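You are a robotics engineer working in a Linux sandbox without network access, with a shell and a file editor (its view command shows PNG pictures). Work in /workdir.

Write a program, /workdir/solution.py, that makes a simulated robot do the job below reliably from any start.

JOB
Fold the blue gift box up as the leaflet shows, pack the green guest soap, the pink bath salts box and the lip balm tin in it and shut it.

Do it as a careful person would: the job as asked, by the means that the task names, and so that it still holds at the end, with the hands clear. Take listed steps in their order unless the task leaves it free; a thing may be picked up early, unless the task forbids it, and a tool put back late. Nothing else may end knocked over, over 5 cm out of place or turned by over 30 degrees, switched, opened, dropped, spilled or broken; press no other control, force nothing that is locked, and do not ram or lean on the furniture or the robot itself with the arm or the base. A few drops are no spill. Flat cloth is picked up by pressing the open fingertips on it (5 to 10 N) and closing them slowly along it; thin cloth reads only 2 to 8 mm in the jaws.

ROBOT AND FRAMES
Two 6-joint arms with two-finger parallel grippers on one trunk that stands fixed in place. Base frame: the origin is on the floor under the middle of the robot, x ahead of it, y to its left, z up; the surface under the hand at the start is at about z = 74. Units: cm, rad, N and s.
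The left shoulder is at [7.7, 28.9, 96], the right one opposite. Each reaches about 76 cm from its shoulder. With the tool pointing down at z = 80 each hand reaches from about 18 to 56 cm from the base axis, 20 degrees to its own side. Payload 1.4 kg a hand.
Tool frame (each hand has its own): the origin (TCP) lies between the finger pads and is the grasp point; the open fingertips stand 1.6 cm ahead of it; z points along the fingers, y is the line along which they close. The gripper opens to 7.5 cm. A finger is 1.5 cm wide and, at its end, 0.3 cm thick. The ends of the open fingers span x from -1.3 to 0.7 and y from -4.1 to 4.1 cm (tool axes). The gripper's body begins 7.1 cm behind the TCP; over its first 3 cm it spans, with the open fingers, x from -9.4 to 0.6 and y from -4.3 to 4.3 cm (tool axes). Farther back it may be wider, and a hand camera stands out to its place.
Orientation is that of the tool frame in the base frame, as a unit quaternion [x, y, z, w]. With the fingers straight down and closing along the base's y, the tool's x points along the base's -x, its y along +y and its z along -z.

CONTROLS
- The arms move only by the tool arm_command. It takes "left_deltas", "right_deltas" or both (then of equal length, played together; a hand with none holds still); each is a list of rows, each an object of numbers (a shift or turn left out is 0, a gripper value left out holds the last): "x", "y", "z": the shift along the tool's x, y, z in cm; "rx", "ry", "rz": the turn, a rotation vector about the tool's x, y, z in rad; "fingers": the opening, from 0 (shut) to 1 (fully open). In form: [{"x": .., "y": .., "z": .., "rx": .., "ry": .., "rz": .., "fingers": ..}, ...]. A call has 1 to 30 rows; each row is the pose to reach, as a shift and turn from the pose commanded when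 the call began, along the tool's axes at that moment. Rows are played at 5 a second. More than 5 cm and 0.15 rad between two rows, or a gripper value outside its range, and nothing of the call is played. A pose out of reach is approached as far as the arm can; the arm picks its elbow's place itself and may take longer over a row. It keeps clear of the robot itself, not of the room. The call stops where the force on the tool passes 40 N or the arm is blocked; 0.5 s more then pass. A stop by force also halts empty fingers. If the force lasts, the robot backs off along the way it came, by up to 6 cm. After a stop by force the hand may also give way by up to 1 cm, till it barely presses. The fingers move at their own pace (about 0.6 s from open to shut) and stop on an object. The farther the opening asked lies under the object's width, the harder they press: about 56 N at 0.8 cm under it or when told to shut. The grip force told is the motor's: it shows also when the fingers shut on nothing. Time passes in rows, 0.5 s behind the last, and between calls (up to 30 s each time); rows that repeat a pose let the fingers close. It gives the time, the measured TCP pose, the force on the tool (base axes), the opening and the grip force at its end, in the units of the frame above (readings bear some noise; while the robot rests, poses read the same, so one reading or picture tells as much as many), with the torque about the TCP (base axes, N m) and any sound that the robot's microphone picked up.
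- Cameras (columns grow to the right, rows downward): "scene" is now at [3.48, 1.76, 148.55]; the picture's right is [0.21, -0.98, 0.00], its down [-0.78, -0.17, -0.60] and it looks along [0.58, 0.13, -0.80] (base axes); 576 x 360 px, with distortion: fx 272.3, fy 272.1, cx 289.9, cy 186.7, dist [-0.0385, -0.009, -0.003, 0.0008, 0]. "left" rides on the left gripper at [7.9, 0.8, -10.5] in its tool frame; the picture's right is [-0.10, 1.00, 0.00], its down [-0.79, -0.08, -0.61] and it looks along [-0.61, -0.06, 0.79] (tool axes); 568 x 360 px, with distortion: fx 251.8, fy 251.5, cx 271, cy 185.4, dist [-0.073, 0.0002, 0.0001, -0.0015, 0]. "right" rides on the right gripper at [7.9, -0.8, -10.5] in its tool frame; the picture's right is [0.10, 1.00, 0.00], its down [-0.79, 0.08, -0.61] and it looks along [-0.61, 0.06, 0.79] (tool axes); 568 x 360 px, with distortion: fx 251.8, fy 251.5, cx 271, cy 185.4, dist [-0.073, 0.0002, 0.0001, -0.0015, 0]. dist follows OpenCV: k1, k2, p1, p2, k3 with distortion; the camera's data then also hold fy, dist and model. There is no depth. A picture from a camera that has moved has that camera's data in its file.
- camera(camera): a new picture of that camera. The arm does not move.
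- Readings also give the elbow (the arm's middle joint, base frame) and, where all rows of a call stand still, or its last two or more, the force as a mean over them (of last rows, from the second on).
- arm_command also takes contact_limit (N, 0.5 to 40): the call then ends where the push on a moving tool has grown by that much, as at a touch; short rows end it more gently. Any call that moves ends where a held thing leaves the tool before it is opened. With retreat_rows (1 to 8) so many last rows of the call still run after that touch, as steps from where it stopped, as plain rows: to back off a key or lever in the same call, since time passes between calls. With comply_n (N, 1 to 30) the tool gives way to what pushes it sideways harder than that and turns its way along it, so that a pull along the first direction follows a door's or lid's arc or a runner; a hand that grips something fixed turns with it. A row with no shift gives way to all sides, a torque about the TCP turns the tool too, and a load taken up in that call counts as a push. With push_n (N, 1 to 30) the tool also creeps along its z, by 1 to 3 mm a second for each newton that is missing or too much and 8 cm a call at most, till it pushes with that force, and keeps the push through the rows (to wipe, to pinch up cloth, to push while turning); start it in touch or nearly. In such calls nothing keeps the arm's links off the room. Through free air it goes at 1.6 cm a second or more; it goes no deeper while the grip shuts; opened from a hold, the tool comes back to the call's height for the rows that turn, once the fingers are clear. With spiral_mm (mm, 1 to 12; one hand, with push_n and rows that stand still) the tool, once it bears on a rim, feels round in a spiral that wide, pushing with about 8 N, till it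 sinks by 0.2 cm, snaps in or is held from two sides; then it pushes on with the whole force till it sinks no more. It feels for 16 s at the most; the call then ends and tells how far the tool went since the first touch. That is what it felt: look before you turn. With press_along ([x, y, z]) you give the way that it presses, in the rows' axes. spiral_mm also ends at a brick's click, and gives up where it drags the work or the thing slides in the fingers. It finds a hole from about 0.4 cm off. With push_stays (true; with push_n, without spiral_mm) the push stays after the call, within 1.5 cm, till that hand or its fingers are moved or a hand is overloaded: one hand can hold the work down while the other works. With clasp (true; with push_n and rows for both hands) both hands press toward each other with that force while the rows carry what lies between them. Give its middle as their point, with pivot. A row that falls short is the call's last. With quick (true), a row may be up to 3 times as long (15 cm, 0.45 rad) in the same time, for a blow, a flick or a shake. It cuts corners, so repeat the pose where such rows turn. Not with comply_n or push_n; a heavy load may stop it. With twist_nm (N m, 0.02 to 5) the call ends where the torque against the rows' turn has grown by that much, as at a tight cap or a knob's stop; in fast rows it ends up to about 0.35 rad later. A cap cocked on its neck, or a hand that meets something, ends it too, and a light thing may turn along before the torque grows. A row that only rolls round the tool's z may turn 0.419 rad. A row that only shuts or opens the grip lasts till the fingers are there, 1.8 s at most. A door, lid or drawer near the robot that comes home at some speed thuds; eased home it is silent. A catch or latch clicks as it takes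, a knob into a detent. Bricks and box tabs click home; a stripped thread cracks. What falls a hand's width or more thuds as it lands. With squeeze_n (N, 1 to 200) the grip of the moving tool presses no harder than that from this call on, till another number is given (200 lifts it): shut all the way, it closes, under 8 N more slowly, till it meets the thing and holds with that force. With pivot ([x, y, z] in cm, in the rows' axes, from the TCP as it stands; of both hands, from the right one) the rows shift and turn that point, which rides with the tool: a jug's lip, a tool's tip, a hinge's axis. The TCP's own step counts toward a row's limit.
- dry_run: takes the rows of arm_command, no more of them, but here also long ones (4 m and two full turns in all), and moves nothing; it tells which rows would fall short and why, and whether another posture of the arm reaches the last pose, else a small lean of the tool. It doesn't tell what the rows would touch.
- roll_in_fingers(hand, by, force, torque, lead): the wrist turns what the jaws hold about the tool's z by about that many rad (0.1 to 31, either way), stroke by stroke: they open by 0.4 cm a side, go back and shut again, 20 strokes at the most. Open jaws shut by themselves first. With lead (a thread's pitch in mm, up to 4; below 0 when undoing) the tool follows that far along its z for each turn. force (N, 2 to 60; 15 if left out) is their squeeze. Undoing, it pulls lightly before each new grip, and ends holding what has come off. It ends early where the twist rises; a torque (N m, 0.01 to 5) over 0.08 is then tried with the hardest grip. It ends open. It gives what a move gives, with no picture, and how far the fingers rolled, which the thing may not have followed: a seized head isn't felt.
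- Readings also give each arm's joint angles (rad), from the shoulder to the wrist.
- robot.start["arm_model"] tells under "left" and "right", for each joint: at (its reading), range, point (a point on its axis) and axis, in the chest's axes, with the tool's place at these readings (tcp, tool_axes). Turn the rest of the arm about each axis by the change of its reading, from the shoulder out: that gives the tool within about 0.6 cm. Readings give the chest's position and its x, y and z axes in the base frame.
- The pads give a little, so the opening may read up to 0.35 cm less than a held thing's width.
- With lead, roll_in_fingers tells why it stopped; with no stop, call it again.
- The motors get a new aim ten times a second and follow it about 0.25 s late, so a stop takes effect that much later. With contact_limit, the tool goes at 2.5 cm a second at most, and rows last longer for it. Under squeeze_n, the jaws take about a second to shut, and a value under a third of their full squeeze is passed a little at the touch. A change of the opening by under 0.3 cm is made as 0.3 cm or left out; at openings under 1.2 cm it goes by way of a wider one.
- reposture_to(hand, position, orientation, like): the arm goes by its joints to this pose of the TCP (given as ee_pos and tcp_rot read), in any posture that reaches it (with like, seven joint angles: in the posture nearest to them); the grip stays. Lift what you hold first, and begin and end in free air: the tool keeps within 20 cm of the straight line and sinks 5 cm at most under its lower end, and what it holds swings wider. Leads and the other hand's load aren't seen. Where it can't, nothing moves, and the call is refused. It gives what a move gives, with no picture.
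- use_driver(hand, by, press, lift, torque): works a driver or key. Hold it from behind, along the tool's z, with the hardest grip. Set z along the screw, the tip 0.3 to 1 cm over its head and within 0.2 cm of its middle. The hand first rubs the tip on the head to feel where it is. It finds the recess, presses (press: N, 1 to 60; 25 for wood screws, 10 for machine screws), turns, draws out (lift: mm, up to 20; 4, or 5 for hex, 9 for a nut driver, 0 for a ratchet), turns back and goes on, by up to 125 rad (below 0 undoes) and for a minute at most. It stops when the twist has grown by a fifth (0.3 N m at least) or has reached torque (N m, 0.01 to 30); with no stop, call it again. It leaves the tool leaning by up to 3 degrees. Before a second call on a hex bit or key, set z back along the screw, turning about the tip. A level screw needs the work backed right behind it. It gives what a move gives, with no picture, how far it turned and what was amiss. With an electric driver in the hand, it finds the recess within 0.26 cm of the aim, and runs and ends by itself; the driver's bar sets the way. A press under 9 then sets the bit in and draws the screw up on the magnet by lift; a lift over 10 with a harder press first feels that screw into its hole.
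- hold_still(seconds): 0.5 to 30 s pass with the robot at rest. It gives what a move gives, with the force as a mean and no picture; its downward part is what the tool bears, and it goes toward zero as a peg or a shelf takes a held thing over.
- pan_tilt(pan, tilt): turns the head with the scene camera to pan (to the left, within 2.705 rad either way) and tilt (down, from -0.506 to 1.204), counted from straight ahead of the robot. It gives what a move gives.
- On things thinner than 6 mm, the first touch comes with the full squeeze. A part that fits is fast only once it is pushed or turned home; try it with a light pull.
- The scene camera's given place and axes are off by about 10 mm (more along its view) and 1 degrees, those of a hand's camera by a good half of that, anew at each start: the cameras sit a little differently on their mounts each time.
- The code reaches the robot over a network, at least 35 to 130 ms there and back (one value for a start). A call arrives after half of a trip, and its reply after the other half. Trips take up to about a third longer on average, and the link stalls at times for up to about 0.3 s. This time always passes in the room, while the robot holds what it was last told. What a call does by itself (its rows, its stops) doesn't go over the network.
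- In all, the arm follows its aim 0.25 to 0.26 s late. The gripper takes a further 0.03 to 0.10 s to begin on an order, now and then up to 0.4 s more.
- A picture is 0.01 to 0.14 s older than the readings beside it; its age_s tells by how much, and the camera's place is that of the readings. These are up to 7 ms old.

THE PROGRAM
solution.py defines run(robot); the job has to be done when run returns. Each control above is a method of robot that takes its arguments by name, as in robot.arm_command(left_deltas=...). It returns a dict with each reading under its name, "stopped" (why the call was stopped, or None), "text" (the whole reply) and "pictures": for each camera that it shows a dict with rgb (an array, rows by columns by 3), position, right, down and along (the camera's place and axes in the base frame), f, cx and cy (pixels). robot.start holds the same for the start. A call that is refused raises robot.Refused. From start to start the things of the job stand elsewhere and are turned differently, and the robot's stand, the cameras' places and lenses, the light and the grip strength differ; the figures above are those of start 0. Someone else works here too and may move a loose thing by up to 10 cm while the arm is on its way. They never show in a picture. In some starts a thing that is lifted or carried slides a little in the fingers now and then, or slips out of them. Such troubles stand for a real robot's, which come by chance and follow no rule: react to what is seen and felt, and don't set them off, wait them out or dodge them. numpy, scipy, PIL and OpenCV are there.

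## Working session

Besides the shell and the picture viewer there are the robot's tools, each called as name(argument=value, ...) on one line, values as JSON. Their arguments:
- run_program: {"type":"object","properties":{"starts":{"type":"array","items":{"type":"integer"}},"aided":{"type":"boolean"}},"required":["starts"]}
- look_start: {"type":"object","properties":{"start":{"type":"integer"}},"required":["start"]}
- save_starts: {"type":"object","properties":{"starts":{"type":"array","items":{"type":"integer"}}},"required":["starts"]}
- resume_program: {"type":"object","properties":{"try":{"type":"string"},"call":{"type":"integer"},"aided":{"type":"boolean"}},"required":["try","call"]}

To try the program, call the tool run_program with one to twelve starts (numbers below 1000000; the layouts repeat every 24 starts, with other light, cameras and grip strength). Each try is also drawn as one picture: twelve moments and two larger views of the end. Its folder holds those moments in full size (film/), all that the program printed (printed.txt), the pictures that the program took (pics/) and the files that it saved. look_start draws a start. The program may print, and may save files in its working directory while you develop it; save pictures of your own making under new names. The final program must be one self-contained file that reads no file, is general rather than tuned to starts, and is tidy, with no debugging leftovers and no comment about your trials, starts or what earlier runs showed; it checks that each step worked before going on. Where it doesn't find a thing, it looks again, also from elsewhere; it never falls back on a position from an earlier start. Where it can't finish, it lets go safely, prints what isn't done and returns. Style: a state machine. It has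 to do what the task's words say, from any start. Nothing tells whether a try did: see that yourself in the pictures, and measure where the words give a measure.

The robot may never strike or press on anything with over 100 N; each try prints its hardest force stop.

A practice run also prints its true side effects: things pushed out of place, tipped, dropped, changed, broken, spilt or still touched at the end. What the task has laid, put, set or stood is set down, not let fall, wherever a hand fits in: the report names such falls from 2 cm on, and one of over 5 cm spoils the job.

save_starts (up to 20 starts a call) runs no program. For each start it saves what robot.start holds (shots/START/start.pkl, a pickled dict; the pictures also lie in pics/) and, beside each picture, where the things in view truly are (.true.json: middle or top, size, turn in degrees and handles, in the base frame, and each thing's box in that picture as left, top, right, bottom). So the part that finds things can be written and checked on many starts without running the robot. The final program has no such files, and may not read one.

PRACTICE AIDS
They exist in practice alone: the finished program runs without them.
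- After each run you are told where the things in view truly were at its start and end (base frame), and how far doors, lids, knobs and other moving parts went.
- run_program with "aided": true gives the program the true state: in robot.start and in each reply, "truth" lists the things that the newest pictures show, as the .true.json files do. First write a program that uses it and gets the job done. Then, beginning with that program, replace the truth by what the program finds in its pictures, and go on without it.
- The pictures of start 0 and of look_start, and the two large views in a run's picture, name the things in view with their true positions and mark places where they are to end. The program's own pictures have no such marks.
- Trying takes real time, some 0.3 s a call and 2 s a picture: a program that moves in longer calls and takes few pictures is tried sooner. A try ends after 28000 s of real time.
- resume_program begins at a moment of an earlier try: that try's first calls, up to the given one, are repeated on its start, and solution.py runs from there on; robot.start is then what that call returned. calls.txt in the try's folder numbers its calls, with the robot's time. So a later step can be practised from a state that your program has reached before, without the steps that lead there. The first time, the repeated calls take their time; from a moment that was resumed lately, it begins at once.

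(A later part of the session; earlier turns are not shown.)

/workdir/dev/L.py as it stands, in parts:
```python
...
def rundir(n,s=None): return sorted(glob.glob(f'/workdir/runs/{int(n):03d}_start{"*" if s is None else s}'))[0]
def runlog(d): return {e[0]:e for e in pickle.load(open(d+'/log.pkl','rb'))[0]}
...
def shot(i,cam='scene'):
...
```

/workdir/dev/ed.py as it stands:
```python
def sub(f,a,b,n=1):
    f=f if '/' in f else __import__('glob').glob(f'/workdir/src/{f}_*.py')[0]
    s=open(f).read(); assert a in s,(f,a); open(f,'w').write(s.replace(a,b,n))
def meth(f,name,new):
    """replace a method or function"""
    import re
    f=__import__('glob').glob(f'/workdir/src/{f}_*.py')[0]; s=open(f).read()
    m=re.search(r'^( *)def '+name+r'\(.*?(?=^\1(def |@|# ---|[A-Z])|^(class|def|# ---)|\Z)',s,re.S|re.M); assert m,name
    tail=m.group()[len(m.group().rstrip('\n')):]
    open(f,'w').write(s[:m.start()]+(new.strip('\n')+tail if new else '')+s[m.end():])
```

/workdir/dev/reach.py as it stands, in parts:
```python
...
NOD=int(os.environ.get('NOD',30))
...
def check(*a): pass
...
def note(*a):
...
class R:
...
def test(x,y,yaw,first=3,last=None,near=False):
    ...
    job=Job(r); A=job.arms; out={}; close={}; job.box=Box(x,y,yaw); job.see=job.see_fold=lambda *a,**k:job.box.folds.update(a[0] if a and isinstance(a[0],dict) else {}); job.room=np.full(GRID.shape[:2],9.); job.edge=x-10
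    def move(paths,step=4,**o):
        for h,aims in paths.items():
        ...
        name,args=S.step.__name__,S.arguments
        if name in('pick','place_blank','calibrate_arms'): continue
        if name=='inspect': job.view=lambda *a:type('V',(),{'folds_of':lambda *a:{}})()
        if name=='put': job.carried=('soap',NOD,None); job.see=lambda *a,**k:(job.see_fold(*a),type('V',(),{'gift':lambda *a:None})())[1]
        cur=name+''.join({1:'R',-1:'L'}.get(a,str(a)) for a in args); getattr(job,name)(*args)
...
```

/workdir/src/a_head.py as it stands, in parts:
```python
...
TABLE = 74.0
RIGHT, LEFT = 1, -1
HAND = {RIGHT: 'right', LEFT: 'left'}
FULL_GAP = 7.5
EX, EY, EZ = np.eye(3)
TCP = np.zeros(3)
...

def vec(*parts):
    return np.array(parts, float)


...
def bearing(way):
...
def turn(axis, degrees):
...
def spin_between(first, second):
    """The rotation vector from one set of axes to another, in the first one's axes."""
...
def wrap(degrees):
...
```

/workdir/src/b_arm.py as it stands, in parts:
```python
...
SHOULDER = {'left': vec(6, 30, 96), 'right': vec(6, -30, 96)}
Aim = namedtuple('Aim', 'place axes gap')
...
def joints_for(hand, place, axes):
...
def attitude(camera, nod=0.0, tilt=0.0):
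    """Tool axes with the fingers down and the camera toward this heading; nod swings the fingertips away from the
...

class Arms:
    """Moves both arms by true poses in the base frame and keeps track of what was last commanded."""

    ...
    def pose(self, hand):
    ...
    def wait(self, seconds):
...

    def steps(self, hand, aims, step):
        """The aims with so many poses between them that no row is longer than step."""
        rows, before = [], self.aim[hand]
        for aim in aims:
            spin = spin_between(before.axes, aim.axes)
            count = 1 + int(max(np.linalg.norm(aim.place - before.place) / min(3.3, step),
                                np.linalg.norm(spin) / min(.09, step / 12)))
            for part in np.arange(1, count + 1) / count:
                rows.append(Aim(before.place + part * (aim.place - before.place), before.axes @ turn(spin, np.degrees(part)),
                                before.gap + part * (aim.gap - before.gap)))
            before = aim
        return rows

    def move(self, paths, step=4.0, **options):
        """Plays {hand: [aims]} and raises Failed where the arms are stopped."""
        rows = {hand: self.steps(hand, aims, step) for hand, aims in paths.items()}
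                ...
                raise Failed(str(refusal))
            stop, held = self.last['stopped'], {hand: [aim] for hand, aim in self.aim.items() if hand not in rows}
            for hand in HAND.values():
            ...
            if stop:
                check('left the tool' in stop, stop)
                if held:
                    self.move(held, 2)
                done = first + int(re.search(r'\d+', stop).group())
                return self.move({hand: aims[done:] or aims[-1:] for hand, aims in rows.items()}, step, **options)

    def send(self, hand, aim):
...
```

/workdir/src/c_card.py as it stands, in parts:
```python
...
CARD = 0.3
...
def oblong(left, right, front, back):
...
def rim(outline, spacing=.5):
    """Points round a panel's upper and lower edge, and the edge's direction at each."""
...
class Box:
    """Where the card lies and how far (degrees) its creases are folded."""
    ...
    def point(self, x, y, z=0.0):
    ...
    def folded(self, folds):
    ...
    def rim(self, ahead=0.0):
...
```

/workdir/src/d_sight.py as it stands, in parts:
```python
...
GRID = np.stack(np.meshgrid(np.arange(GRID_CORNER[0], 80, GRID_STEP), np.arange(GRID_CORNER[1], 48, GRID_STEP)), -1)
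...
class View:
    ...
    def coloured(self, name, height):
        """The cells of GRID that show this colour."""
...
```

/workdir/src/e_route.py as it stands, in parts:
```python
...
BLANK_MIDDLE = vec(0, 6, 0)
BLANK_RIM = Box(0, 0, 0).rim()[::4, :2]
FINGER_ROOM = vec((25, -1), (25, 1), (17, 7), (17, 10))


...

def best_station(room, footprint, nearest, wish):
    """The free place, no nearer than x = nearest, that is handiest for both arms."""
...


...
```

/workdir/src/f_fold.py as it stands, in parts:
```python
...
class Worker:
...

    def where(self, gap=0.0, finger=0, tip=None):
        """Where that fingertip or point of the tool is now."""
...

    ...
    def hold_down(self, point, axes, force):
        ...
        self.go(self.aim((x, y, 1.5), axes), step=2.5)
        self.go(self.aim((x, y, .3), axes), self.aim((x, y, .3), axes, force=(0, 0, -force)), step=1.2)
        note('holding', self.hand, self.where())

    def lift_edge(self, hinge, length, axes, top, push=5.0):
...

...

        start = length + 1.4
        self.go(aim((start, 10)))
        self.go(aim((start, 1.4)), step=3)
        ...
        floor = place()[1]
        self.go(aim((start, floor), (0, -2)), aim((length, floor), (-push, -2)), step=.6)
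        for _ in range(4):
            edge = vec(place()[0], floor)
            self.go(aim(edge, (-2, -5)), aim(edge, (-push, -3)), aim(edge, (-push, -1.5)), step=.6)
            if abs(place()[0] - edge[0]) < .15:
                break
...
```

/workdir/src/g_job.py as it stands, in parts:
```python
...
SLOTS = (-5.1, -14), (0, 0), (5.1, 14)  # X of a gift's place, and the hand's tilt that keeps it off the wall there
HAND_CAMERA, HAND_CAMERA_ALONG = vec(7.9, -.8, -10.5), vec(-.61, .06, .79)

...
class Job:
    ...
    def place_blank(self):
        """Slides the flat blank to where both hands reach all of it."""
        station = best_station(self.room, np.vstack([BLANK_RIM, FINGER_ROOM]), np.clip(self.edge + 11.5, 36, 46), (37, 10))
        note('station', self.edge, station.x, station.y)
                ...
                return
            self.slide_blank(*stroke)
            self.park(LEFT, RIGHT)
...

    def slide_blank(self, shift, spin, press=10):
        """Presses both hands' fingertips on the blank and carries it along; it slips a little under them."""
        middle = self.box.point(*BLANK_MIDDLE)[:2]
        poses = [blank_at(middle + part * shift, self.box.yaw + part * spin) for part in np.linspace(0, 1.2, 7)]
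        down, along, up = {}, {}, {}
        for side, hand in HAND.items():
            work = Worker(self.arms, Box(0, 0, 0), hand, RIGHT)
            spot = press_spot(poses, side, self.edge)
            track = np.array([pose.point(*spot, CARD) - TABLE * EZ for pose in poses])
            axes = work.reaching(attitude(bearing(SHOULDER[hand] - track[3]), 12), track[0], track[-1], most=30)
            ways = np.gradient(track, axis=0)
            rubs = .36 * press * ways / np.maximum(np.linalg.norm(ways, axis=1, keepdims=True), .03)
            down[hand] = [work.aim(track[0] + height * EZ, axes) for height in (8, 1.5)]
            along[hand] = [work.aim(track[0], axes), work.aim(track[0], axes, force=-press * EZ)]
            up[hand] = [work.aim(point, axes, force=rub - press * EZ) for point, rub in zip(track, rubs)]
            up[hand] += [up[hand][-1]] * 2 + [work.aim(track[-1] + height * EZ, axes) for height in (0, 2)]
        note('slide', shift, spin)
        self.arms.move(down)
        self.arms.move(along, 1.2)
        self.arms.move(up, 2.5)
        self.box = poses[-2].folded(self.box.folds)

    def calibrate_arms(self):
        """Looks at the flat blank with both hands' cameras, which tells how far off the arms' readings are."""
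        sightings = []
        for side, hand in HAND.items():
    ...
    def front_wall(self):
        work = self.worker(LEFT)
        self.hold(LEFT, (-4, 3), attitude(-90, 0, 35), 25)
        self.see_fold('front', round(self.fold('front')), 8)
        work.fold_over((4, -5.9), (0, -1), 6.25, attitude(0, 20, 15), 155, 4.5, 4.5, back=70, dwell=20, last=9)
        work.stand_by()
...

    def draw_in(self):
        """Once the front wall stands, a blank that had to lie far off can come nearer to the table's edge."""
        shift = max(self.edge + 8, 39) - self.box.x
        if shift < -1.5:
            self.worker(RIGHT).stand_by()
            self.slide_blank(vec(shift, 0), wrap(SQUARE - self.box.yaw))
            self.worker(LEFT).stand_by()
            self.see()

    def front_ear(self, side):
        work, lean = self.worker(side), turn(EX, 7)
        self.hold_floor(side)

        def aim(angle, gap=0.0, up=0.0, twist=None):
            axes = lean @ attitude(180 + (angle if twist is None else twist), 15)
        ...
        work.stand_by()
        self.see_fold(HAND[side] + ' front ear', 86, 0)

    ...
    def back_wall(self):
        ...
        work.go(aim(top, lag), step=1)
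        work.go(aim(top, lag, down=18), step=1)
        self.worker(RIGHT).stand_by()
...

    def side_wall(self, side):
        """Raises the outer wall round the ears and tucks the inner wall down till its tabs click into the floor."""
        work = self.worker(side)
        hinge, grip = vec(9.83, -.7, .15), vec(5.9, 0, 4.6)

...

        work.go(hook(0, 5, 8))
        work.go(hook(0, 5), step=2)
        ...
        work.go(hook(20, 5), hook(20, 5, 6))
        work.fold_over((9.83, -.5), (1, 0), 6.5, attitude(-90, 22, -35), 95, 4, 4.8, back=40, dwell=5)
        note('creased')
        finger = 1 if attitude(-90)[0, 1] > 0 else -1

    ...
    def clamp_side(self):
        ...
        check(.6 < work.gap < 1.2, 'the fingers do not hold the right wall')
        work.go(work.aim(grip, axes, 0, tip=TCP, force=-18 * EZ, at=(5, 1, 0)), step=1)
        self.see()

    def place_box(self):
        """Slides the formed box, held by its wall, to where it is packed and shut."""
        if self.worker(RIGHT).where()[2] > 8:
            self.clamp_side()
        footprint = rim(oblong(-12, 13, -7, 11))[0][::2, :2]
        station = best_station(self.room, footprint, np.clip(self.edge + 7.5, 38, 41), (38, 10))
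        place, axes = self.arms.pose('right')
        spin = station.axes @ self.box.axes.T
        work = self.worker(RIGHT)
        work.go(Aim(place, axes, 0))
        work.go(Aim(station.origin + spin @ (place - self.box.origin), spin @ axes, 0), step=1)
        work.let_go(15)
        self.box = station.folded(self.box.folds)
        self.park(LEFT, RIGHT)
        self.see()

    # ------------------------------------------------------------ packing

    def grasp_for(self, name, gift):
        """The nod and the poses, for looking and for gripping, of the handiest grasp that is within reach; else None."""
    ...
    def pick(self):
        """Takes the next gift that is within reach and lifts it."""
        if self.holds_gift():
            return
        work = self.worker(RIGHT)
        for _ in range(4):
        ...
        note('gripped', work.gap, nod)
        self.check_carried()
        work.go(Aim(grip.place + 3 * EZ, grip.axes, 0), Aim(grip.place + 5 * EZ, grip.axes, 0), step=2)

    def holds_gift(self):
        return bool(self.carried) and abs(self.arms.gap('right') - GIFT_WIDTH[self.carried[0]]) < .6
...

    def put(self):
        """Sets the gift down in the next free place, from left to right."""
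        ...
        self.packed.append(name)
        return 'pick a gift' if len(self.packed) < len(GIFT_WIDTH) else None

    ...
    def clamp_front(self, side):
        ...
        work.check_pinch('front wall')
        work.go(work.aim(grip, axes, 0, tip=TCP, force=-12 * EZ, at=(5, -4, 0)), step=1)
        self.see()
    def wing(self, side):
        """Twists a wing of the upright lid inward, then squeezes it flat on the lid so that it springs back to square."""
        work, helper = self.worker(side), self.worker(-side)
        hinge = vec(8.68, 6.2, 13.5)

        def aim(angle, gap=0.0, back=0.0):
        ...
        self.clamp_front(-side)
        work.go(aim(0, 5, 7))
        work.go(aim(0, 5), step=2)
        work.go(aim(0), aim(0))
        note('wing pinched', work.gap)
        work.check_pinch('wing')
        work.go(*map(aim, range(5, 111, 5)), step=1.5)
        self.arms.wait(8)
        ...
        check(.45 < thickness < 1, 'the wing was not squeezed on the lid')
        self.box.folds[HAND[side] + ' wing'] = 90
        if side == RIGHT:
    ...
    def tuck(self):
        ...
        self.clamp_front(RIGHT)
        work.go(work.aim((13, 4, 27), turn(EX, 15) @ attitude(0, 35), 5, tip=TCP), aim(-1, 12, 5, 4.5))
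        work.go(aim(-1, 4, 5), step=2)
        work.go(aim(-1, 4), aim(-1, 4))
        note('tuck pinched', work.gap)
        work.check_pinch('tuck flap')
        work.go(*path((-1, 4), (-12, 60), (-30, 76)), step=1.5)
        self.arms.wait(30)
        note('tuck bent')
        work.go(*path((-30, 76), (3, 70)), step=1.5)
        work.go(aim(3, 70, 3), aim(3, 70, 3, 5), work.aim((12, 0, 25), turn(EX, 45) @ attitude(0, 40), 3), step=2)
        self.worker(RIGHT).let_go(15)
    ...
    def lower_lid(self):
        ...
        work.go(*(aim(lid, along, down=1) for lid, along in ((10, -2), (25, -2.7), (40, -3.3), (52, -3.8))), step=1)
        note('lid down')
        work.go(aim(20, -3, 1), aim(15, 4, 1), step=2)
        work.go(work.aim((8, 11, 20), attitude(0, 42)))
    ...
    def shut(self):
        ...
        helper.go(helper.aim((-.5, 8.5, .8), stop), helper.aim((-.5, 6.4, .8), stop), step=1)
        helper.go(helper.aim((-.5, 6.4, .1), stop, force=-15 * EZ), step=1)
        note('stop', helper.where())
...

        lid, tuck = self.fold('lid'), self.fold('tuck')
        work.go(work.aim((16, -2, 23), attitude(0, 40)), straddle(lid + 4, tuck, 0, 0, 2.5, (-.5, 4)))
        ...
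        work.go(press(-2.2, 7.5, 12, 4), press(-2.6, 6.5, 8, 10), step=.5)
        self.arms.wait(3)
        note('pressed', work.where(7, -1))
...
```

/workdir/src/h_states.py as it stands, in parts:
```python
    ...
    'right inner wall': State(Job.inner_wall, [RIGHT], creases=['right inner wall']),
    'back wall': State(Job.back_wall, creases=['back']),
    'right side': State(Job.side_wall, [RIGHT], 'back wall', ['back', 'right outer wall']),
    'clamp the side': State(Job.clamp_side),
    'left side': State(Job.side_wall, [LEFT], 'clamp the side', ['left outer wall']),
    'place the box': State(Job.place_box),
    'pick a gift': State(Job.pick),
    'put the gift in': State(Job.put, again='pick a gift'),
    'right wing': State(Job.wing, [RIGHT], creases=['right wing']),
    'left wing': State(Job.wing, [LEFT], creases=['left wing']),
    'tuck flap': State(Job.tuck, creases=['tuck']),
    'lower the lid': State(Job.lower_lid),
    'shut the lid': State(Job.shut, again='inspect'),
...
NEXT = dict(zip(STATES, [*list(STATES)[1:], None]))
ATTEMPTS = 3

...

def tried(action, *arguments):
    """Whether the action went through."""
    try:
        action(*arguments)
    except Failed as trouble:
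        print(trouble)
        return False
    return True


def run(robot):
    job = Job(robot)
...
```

```bash
cd /workdir && cat > /tmp/e.py <<'EOF'
exec(open('/workdir/dev/ed.py').read())
meth('b','steps','''
    def steps(self, hand, aims, step):
        """The aims with so many poses between them that no row is longer than step."""
        rows, before = [], self.aim[hand]
        for aim in aims:
            count = 1 + int(max(np.linalg.norm(aim.place - before.place) / min(3.3, step),
                                np.linalg.norm(spin_between(before.axes, aim.axes)) / min(.09, step / 12)))
            rows += [between(before, aim, part) for part in np.arange(1, count + 1) / count]
            before = aim
        return rows
''')
sub('b','''class Arms:''','''def between(first, second, part):
    """The aim that lies this part of the way from one aim to another."""
    return Aim(first.place + part * (second.place - first.place),
               first.axes @ turn(spin_between(first.axes, second.axes), np.degrees(part)),
               first.gap + part * (second.gap - first.gap))


class Arms:''')
sub('b','''    def move(self, paths, step=4.0, **options):
        """Plays {hand: [aims]} and raises Failed where the arms are stopped."""''','''    def move(self, paths, step=4.0, restarts=3, **options):
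        """Plays {hand: [aims]} and raises Failed where the moving hands are stopped. It goes on where the stop only
        came from card slipping off a finger, or from the friction in an arm that holds still."""''')
sub('b','''                check('left the tool' in stop, stop)
                if held:
                    self.move(held, 2)
                done = first + int(re.search(r'\\d+', stop).group())
                return self.move({hand: aims[done:] or aims[-1:] for hand, aims in rows.items()}, step, **options)
''','''                check(restarts and ('left the tool' in stop or any(f'({hand} hand)' in stop for hand in held)), stop)
                for hand, aim in held.items():
                    self.press(hand, aim, .9)
                done = first + int(re.search(r'\\d+', stop).group())
                return self.move({hand: aims[done:] or aims[-1:] for hand, aims in rows.items()}, step, restarts - 1, **options)

    def press(self, hand, aim, share=1.0):
        """Leans toward an aim that lies beyond what the hand touches; less far, if the arm takes that for a blockage."""
        start = self.aim[hand]
        check(any(tried(self.move, {hand: [between(start, aim, share * part)]}, 1.2, 0) for part in (1, .75, .55)),
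              f'the {hand} hand cannot hold the card down')
''')
sub('b',"{hand: [aim] for hand, aim in self.aim.items() if hand not in rows}","{hand: aim for hand, aim in self.aim.items() if hand not in rows}")
t='''def tried(action, *arguments):
    """Whether the action went through."""
    try:
        action(*arguments)
    except Failed as trouble:
        print(trouble)
        return False
    return True


'''
sub('h',t,'')
sub('a','def vec(*parts):',t+'def vec(*parts):')
sub('f',"""        self.go(self.aim((x, y, .3), axes), self.aim((x, y, .3), axes, force=(0, 0, -force)), step=1.2)
""","""        self.go(self.aim((x, y, .3), axes), step=1.2)
        self.press(self.aim((x, y, .3), axes, force=-force * EZ))
""")
sub('f','''    def where(self, gap''','''    def press(self, aim):
        self.arms.press(self.hand, aim)

    def where(self, gap''')
sub('g',"work.go(aim(top, lag, down=18), step=1)","work.press(aim(top, lag, down=18))")
sub('g',"work.go(work.aim(grip, axes, 0, tip=TCP, force=-18 * EZ, at=(5, 1, 0)), step=1)","work.press(work.aim(grip, axes, 0, tip=TCP, force=-18 * EZ, at=(5, 1, 0)))")
sub('g',"work.go(work.aim(grip, axes, 0, tip=TCP, force=-12 * EZ, at=(5, -4, 0)), step=1)","work.press(work.aim(grip, axes, 0, tip=TCP, force=-12 * EZ, at=(5, -4, 0)))")
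sub('g',"helper.go(helper.aim((-.5, 6.4, .1), stop, force=-15 * EZ), step=1)","helper.press(helper.aim((-.5, 6.4, .1), stop, force=-15 * EZ))")
# lift_edge keeps the finger on the table
sub('f','''        start = length + 1.4
''','''        def low(spot, push, down):
            """Pushes at the spot, and presses at least so hard that the finger stays down while nothing is there."""
            aims = (aim(spot, (-push, -force)) for force in np.arange(down, 12, .5))
            return next((a for a in aims if (a.place + a.axes @ self.flip @ fingertip(axes, FULL_GAP, finger))[2] < TABLE + spot[1] - .3),
                        aim(spot, (-push, -12)))

        start = length + 1.4
''')
sub('f',"self.go(aim((start, floor), (0, -2)), aim((length, floor), (-push, -2)), step=.6)","self.go(aim((start, floor), (0, -2)), low((length, floor), push, 2), step=.6)")
sub('f',"""            self.go(aim(edge, (-2, -5)), aim(edge, (-push, -3)), aim(edge, (-push, -1.5)), step=.6)
""","""            check(edge[0] > length - 1.3, "the finger missed the card's edge")
            self.go(aim(edge, (-2, -5)), low(edge, push, 3), aim(edge, (-push, -1.5)), step=.6)
""")
EOF
python3 /tmp/e.py; cat > /tmp/a.py <<'EOF'
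exec(open('/workdir/dev/L.py').read())
# height of the free fingertip under the edge-pushing command
for x,y in ((37,10),(40,12),(46,11),(36,16.5),(38,19),(41,22)):
  out=[]
  for side in (LEFT,RIGHT):
    for hinge,length,axes in (((9.5,8.4),5.5,attitude(-90,20,-15)),((16.5,0),6.4,attitude(-90,10,-15))):
        w=Worker(None,Box(x,y,-90),HAND[side],side); axes=w.reaching(axes,(hinge[0]+length-5,hinge[1],4)); f=1 if axes[0,1]>0 else -1
        a=w.aim((hinge[0]+length,hinge[1],0),axes,7.5,f,(-5,0,-2)); b=w.aim((hinge[0]+length,hinge[1],0),axes,7.5,f,(-5,0,-3))
        out.append([round((a.place+a.axes@w.flip@fingertip(axes,7.5,f))[2]-74,1) for a in (a,b)])
  w=Worker(None,Box(x,y,-90),'left',LEFT)
  print(x,y,np.array(out).ravel(),[round(joints_for('left',*w.aim((4,-5.9-7.75,.45),attitude(0,n,t))[:2])[2],2) for n,t in ((20,15),(20,10),(20,5),(20,0),(30,15),(10,15))])
EOF
python3 /tmp/a.py; grep -h "^[0-9]* edge" runs/071*/notes.txt | cut -c1-40 | tr '\n' ';'
```

```text
37 10 [-0.2 -0.4 -0.2 -0.3  0.4  0.1  0.4  0.2] [np.float64(2.82), np.float64(2.76), np.float64(2.69), np.float64(2.61), np.float64(2.94), np.float64(2.68)]
40 12 [-0.3 -0.6 -0.3 -0.4  0.4 -0.1  0.3  0.1] [np.float64(2.79), np.float64(2.71), np.float64(2.63), np.float64(2.55), np.float64(2.88), np.float64(2.66)]
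46 11 [-0.5 -0.8 -0.4 -0.6  0.1 -0.4  0.1 -0.2] [np.float64(2.56), np.float64(2.47), np.float64(2.39), np.float64(2.29), np.float64(2.64), np.float64(2.45)]
36 16.5 [-0.4 -0.6 -0.3 -0.4  0.6  0.1  0.6  0.3] [np.float64(3.01), np.float64(2.93), np.float64(2.85), np.float64(2.77), np.float64(3.08), np.float64(2.9)]
38 19 [-0.5 -0.8 -0.4 -0.5  0.5  0.   0.5  0.3] [np.float64(2.98), np.float64(2.89), np.float64(2.8), np.float64(2.71), np.float64(3.0), np.float64(2.9)]
41 22 [-0.7 -0.9 -0.5 -0.7  0.4 -0.1  0.5  0.2] [np.float64(2.88), np.float64(2.78), np.float64(2.69), np.float64(2.6), np.float64(2.86), np.float64(2.85)]
70 edge 0 -0.26 [-0.3  -0.21]  ;180 edge 0 -0.25 [-0.14 -0.18]  ;205 edge 3 -0.12 [-13.35   0.69]  ;230 edge 3 -0.12 [-13.11   0.88]  ;56 edge 0 -0.13 [-0.39 -0.02]  ;154 edge 0 -0.16 [-0.41 -0.11] Lfe=84 ;178 edge 2 -0.24 [-13.16   0.74]  ;203 edge 3 -0.28 [-13.26   0.51]  ;56 edge 0 0.06 [-0.21  0.18]  ;112 edge 0 -0.05 [-0.06  0.02] Lfe=84 ;134 edge 0 -0.08 [-0.24  0.05]  ;161 edge 0 -0.14 [-0.19 -0.06]  ;98 edge 0 -0.05 [-0.24  0.09]  ;154 edge 0 -0.05 [-0.06  0.04]  ;176 edge 0 -0.04 [-0.25  0.12]  ;203 edge 0 -0.12 [-0.22 -0.08]  ;52 edge 0 -0.06 [-0.15  0.09]  ;120 edge 0 -0.08 [ 0.03 -0.02]  ;142 edge 0 0.01 [-0.21  0.29]  ;189 edge 0 -0.05 [-0.13  0.09]  ;45 edge 0 0.08 [-0.11  0.17]  ;113 edge 0 -0.0 [-0.01  0.1 ]  ;135 edge 0 -0.16 [-0.19  0.14]  ;162 edge 0 -0.16 [-0.18  0.01]  ;60 edge 0 -0.14 [-0.07 -0.04]  ;116 edge 0 -0.18 [ 0.09 -0.12]  ;138 edge 0 -0.13 [-0.39  0.09]  ;185 edge 0 -0.18 [-0.23 -0.03]  ;
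```

```bash
cd /workdir && cat > /tmp/a.py <<'EOF'
exec(open('/workdir/dev/L.py').read())
for x,y in ((36,10),(35.5,14),(35.5,16.5),(35.5,19),(37,19),(39.2,20)):
  w=Worker(None,Box(x,y,-90),'left',LEFT)
  print(x,y,np.array([joints_for('left',*w.aim((X,-5.9-7.75,.45),attitude(c,n,t))[:2])[2] for X,c,n,t in ((4,0,20,15),(4,0,10,15),(4,0,0,15),(0,0,20,15),(0,0,10,15),(0,0,0,15),(-3,0,10,15),(2,0,5,12))]))
EOF
python3 /tmp/a.py; for r in 067:1 071:39 071:47 071:28 071:36; do python3 - $r <<'EOF'
import sys; exec(open('/workdir/dev/L.py').read())
n,s=sys.argv[1].split(':'); L=runlog(rundir(n,s))
print(sys.argv[1],[(c,e[3]['left_joint angles'][3],'!' if any('out of reach' in k for k in e[3]) else '') for c,e in L.items() if 'left_joint angles' in e[3] and e[3]['left_joint angles'][3]>2.86])
EOF
done
```

```text
36 10 [2.85 2.7  2.55 2.72 2.55 2.4  2.44 2.52]
35.5 14 [2.97 2.84 2.71 2.86 2.71 2.56 2.6  2.67]
35.5 16.5 [3.03 2.92 2.8  2.93 2.79 2.66 2.69 2.76]
35.5 19 [3.07 2.98 2.87 2.99 2.87 2.74 2.78 2.83]
37 19 [3.01 2.93 2.84 2.95 2.83 2.71 2.74 2.79]
39.2 20 [2.94 2.88 2.8  2.89 2.8  2.69 2.72 2.75]
067:1 []
071:39 [(118, 2.885, '')]
071:47 []
071:28 [(90, 2.958, ''), (103, 2.941, ''), (104, 2.95, '!')]
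071:36 [(76, 2.964, ''), (89, 2.948, ''), (90, 2.958, '!')]
```

```bash
cd /workdir && cat > /tmp/e.py <<'EOF'
exec(open('/workdir/dev/ed.py').read())
sub('g',"""        work.fold_over((4, -5.9), (0, -1), 6.25, attitude(0, 20, 15), 155,""","""        for x, nod in np.linspace((4, 20), (1, 6), 8):  # near its own shoulder the arm would fold up too far
            if joints_for('left', *work.aim((x, -13.6, .5), attitude(0, nod, 15))[:2])[2] < 2.87:
                break
        work.fold_over((x, -5.9), (0, -1), 6.25, attitude(0, nod, 15), 155,""")
sub('e',"""FINGER_ROOM = vec((25, -1), (25, 1), (17, 7), (17, 10))
""","")
sub('e','''def best_station(''','''def footprint_of(box):
    """The points, in its own frame, that the card covers, and those that the right fingers need beside it."""
    points = Box(0, 0, 0, box.folds).rim()[::4, :2]
    return np.vstack([points, points[(np.abs(points[:, 1]) < 1.5) | (np.abs(points[:, 1] - 8.4) < 1.5)] + (2.1, 0)])


def best_station(''')
sub('g',"np.vstack([BLANK_RIM, FINGER_ROOM])","footprint_of(self.box)")
meth('g','slide_blank','''
    def slide_blank(self, shift, spin, press=10):
        """Presses both hands' fingertips on the blank and carries it along; it slips a little under them.
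        Of a blank with raised walls they take the floor."""
        middle = self.box.point(*BLANK_MIDDLE)[:2]
        poses = [blank_at(middle + part * shift, self.box.yaw + part * spin) for part in np.linspace(0, 1.2, 7)]
        down, along, up = {}, {}, {}
        for side, hand in HAND.items():
            work = Worker(self.arms, Box(0, 0, 0), hand, RIGHT)
            spot = (5.5 * side, 2.5) if self.box.folds else press_spot(poses, side, self.edge)
            track = np.array([pose.point(*spot, CARD) - TABLE * EZ for pose in poses])
            axes = attitude(180, 5, -25 * side) if self.box.folds else attitude(bearing(SHOULDER[hand] - track[3]), 12)
            axes = work.reaching(axes, track[0], track[-1], most=30)
            ways = np.gradient(track, axis=0)
            rubs = .36 * press * ways / np.maximum(np.linalg.norm(ways, axis=1, keepdims=True), .03)
            down[hand] = [work.aim(track[0] + height * EZ, axes) for height in (11 if self.box.folds else 8, 1.5)]
            along[hand] = [work.aim(track[0], axes), work.aim(track[0], axes, force=-press * EZ)]
            up[hand] = [work.aim(point, axes, force=rub - press * EZ) for point, rub in zip(track, rubs)]
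            up[hand] += [up[hand][-1]] * 2 + [work.aim(track[-1] + height * EZ, axes) for height in (0, 2)]
        note('slide', shift, spin)
        self.arms.move(down)
        self.arms.move(along, 1.2)
        self.arms.move(up, 2.5)
        self.box = poses[-2].folded(self.box.folds)
''')
meth('g','draw_in','''
    def draw_in(self):
        """With raised walls the blank needs less room, and may fit at a handier place."""
        station = best_station(self.room, footprint_of(self.box), max(self.edge + 8, 38), (38, 10))
        shift, spin = vec(station.x - self.box.x, station.y - self.box.y), wrap(SQUARE - self.box.yaw)
        note('draw in', shift, spin)
        if shift.min() < -2.5 or abs(spin) > 8:
            for side in HAND:
                self.worker(side).stand_by()
            self.slide_blank(shift, spin)
            for side in HAND:
                self.worker(side).stand_by()
            self.see()
''')
sub('g','''    def side_wall(self, side):
        """Raises the outer wall round the ears and tucks the inner wall down till its tabs click into the floor."""
        work = self.worker(side)
''','''    def outer_wall(self, side):
        """Lifts the outer wall by the raised inner one and creases it against the ears."""
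        work, name = self.worker(side), HAND[side] + ' outer wall'
        if self.fold(name) > 36:
            return
''')
s=open('/workdir/src/g_job.py').read()
a=s.index("        work.go(hook(0, 5, 8))"); b=s.index("        work.fold_over((9.83, -.5)")
s=s[:a]+"        if self.fold(name) < 10:\n"+''.join('    '+l+'\n' for l in s[a:b].splitlines())+s[b:]
open('/workdir/src/g_job.py','w').write(s)
sub('g',"""        note('creased')
""",'''        self.box.folds[name] = 50
        note('creased')

    def lock_side(self, side):
        """Raises the outer wall round the ears and tucks the inner wall down till its tabs click into the floor."""
        work = self.worker(side)
''')
sub('g',"self.see_fold(HAND[side] + ' front ear', 86, 0)","self.see_fold(HAND[side] + ' front ear', 86, 50)")
sub('h',"""    'back wall':""","""    'draw in further': State(Job.draw_in),
    'back wall':""")
sub('h',"""    'right side': State(Job.side_wall, [RIGHT], 'back wall', ['back', 'right outer wall']),
""","""    'right outer wall': State(Job.outer_wall, [RIGHT], 'back wall', ['back', 'right outer wall']),
    'lock the right side': State(Job.lock_side, [RIGHT], 'back wall', ['back', 'right outer wall']),
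""")
sub('h',"""    'left side': State(Job.side_wall, [LEFT], 'clamp the side', ['left outer wall']),
""","""    'left outer wall': State(Job.outer_wall, [LEFT], 'clamp the side', ['left outer wall']),
    'lock the left side': State(Job.lock_side, [LEFT], 'clamp the side', ['left outer wall']),
""")
sub('/workdir/dev/reach.py',"if name in('pick','place_blank','calibrate_arms')","if name in('pick','place_blank','calibrate_arms','draw_in')")
sub('/workdir/dev/reach.py',"def move(paths,step=4,**o)","def move(paths,step=4,restarts=0,**o)")
EOF
python3 /tmp/e.py; L=14 python3 dev/reach.py "((35.5,19),(37,16.5),(41,22),(46,16.5))" near; grep -h " fold " runs/071*/notes.txt | awk '{$1="";print}' | cut -c7-30 | sed 's/ *[A-Za-z]*=.*//' | sort | uniq -c | tr '\n' ';'; python3 - <<'EOF'
exec(open('/workdir/dev/L.py').read())
L=runlog(rundir(71,43))
for c in range(292,300):
    print(c,L[c][1],[(t['centre'],t['yaw']) for t in L[c][3].get('truth',[]) if 'salts' in t['name'] and 'goal' not in t['name']],L[c][3].get('right_ee_pos'))
print([(t['centre'],t['yaw']) for t in L[313][3].get('truth',[]) if 'salts' in t['name'] and 'goal' not in t['name']])
EOF
```

```text
== 35.5 19 -90
   front_earR front_ear:240 -0.01 r 6 11/12
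   front_earR front_ear:241 -0.01 r 6 1/2
   front_earR front_ear:242 -0.01 r 6 0/3
   tip_floor tip_floor:199 1.8 motor j6 l 13/14
   tip_floor tip_floor:202/rise:55 1.7 j6 j5 r 6/7
== 37 16.5 -90
   tip_floor tip_floor:199 1.8 body j6 l 13/14
== 41 22 -90 back_earL:r+7 tip_floor:r+1 front_wall:r+6 back_earR:r+4r+7
   front_wall front_wall:210/hold:82/hold_down:87 -0.01 r 3 10/19
   front_earR front_ear:252 -0.1 r 3 2/3
   front_earR front_ear:253/stand_by:78/rise:55 -0.05 r 3 1/2
   tip_floor tip_floor:202/rise:55 1.3 j6 j5 r 6/7
   tip_floor tip_floor:203 1.9 j5 j6 l 0/6
== 46 16.5 -90 back_earL:r+8 front_wall:r+9 back_earR:r+5r+8
   front_earR front_ear:252 -0.01 r 3 2/3
   front_earR front_ear:253/stand_by:78/rise:55 -0.04 r 3 1/2
   tip_floor tip_floor:199 1.7 body j6 l 13/14
   tip_floor tip_floor:202/rise:55 1.8 j6 j5 r 6/7
      1 front 16;      9 front 20;      1 front 24;      7 front 92;      3 left back ear 100;      4 left back ear 104;      7 left front ear 84;      7 left inner wall 60;      1 right back ear 100;      3 right back ear 92;      1 right back ear 96;      5 right front ear 84;      1 right inner wall 48;      3 right inner wall 52;      1 right inner wall 56;292 camera [([61.2, -14.5, 75.4], -2.0)] None
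293 camera [([61.2, -14.5, 75.4], -2.0)] None
294 arm_command [([61.2, -14.5, 75.4], -2.0)] [56.67, -13.19, 88.66]
295 camera [([61.2, -14.5, 75.4], -2.0)] None
296 arm_command [([59.8, -10.1, 75.4], -3.0)] [60.86, -13.85, 80.78]
297 arm_command [([60.5, -8.7, 75.4], -3.0)] [61.72, -13.63, 78.67]
298 arm_command [([60.8, -8.7, 75.4], -3.0)] [61.16, -14.06, 76.93]
299 arm_command [([60.8, -8.7, 75.4], -3.0)] [61.23, -14.07, 76.93]
[([60.8, -8.7, 75.4], -3.0)]
```

```bash
cd /workdir && cat > /tmp/e.py <<'EOF'
exec(open('/workdir/dev/ed.py').read())
meth('g','place_box','''
    def place_box(self):
        """Slides the formed box, held by a wall, to where it is packed and shut."""
        work, footprint = self.worker(RIGHT), rim(oblong(-12, 13, -7, 11))[0][::2, :2]
        station = best_station(self.room, footprint, np.clip(self.edge + 7.5, 38, 41), (38, 10))
        if work.where()[2] > 8:
            if self.holds_gift() or np.linalg.norm(self.box.rim() - station.folded(self.box.folds).rim(), axis=1).max() < 4:
                return
            self.clamp_front(RIGHT)
        place, axes = self.arms.pose('right')
        spin = station.axes @ self.box.axes.T
        work.go(Aim(place, axes, 0))
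        work.go(Aim(station.origin + spin @ (place - self.box.origin), spin @ axes, 0), step=1)
        work.let_go(15)
        self.box = station.folded(self.box.folds)
        self.park(LEFT, RIGHT)
        self.see()
        check(np.linalg.norm(self.box.origin - station.origin) < 3, 'the box has not come to its place')
''')
sub('g',"""        if self.holds_gift():
            return
        work""","""        if len(self.packed) == len(GIFT_WIDTH):
            return 'right wing'
        if self.holds_gift():
            return 'put the gift in'
        work""")
sub('g',"""Aim(grip.place + 5 * EZ, grip.axes, 0), step=2)
""","""Aim(grip.place + 5 * EZ, grip.axes, 0), step=2)
        return 'put the gift in'
""")
sub('g',"return 'pick a gift' if len(self.packed) < len(GIFT_WIDTH) else None","return 'pick a gift'")
sub('g',"""        self.check_carried()
        self.see()
""","""        self.check_carried()
        note('overhang', name, self.overhang(name))
        self.see()
""")
sub('g','''    def put(self):''','''    def overhang(self, name):
        """How far the gift in the right hand reaches from the fingers toward the hand's camera."""
        place, axes = self.arms.pose('right')
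        cells = GRID[self.view('right').coloured(name, place[2] - TABLE - 2)] - place[:2]
        along, across = (cells @ turn(EZ, bearing(axes[:, 0]))[:2, :2]).T
        along = along[(np.abs(across) < 1.5) & (np.abs(along) < 9)]
        return np.percentile(along, 98) if len(along) else np.nan

    def put(self):''')
sub('g',"""        work, helper = self.worker(side), self.worker(-side)
        hinge = vec(8.68, 6.2, 13.5)
""","""        work, helper, name = self.worker(side), self.worker(-side), HAND[side] + ' wing'
        hinge, start = vec(8.68, 6.2, 13.5), self.fold(name)
        if start > 75:
            return
""")
sub('g',"""        work.go(aim(0, 5, 7))
        work.go(aim(0, 5), step=2)
        work.go(aim(0), aim(0))
        note('wing""","""        work.go(aim(start, 5, 7))
        work.go(aim(start, 5), step=2)
        work.go(aim(start), aim(start))
        note('wing""")
sub('g',"work.go(*map(aim, range(5, 111, 5)), step=1.5)","work.go(*map(aim, np.arange(110, start, -5)[::-1]), step=1.5)")
sub('g',"self.box.folds[HAND[side] + ' wing'] = 90","self.box.folds[name] = 90")
sub('g','''        work = self.worker(LEFT)

        def aim(lid, hand,''','''        work, start = self.worker(LEFT), self.fold('tuck') + 4
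        if start > 54:
            return

        def aim(lid, hand,''')
sub('g',"""aim(-1, 12, 5, 4.5))
        work.go(aim(-1, 4, 5), step=2)
        work.go(aim(-1, 4), aim(-1, 4))""","""aim(-1, start + 8, 5, 4.5))
        work.go(aim(-1, start, 5), step=2)
        work.go(aim(-1, start), aim(-1, start))""")
sub('g',"path((-1, 4), (-12, 60)","path((-1, start), (-12, 60)")
sub('g',"""        note('tuck bent')
""","""        note('tuck bent')
        work.check_pinch('tuck flap')
""")
sub('g',"""        note('lid down')
""","""        note('lid down', work.where())
        check(work.is_at(on_lid(52, 0, -3.8), 4), 'the lid does not give way')
""")
s=open('/workdir/src/g_job.py').read()
a=s.index("        lid, tuck = self.fold('lid'), self.fold('tuck')"); b=s.index("        self.arms.wait(3)")
s=s[:a]+'''        lid, tuck, shift = self.fold('lid'), self.fold('tuck'), np.zeros(2)
        work.go(work.aim((16, -2, 23), attitude(0, 40)))
        if lid < 64:
            work.go(straddle(lid + 4, tuck, 0, 0, 2.5, (-.5, 4)))
            work.go(straddle(lid + 4, tuck + 6, 0, .5, 2.5, (-.3, 0)), step=1)
            for least, tuck, push, down, slack in TUCKING:
                angle = max(least, min(lid, 54))
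                work.go(straddle(angle, tuck, push, down, slack, shift), step=.7)
                miss = (on_lid(angle, tuck, 3.7, 0, .15) - work.where(work.gap, 1))[1:]
                shift = np.clip(shift + .6 * miss * (tuck > 90), -1.5, 1.5)
                note('shut', angle, tuck, miss, work.where(work.gap, -1))
        else:
            work.go(press(-1.4, 13, 22, 0))
        work.go(press(-1.4, 8.6, 22, 4), step=.7)
        note('over', work.where(7, -1))
        work.go(press(-2.2, 7.5, 12, 4), press(-2.6, 6.5, 8, 10), step=.5)
'''+s[b:]
open('/workdir/src/g_job.py','w').write(s)
sub('g',"HAND_CAMERA, HAND_CAMERA_ALONG =","""# On the tuck flap's way in: the lid's and the flap's angle, the push back and down, and the play between the fingers.
TUCKING = ((35, 76, .3, 1, 1), (44, 84, .8, 1.5, .5), (49, 95, 2, 2, .2), (52, 106, 3, 2, 0), (53, 114, 3.7, 2, 0),
           (55, 117, 4, 2.5, 0), (61, 117, 4, 3, 0), (67, 116, 3.7, 3, 0), (72, 112, 3, 3, 0))
HAND_CAMERA, HAND_CAMERA_ALONG =""")
sub('h',"""    'pick a gift': State(Job.pick),
    'put the gift in': State(Job.put, again='pick a gift'),
    'right wing': State(Job.wing, [RIGHT], creases=['right wing']),
    'left wing': State(Job.wing, [LEFT], creases=['left wing']),
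    'tuck flap': State(Job.tuck, creases=['tuck']),
""","""    'pick a gift': State(Job.pick, again='place the box'),
    'put the gift in': State(Job.put, again='place the box'),
    'right wing': State(Job.wing, [RIGHT], 'place the box', ['right wing']),
    'left wing': State(Job.wing, [LEFT], 'place the box', ['left wing']),
    'tuck flap': State(Job.tuck, again='place the box', creases=['tuck']),
""")
sub('h',"ATTEMPTS = 3","ATTEMPTS = 4")
sub('/workdir/dev/reach.py',"job.carried=('soap',NOD,None);","job.carried=('soap',NOD,None); job.overhang=lambda *a:4;")
EOF
python3 /tmp/e.py; F=12 python3 dev/reach.py "((38,10),(40,13.5))" near; ./b.py q=1 f=2; python3 - <<'EOF'
exec(open('/workdir/dev/L.py').read())
print([(t['name'],t['size']) for t in shot(1)[1]['truth'] if 'blue' not in t['name']])
EOF
```

```text
== 38 10 -90
   outer_wallR outer_wall:321 1.5 j6 j6 r 8/9
== 40 13.5 -90
   outer_wallR outer_wall:321 1.6 j6 j6 r 8/9
[('green guest soap', [7.0, 4.5, 2.0]), ('pink bath salts box', [7.5, 4.0, 2.0]), ('lip balm tin', [4.3, 4.3, 1.9]), ('wooden gift tray', [13.0, 25.0, 1.1])]
```

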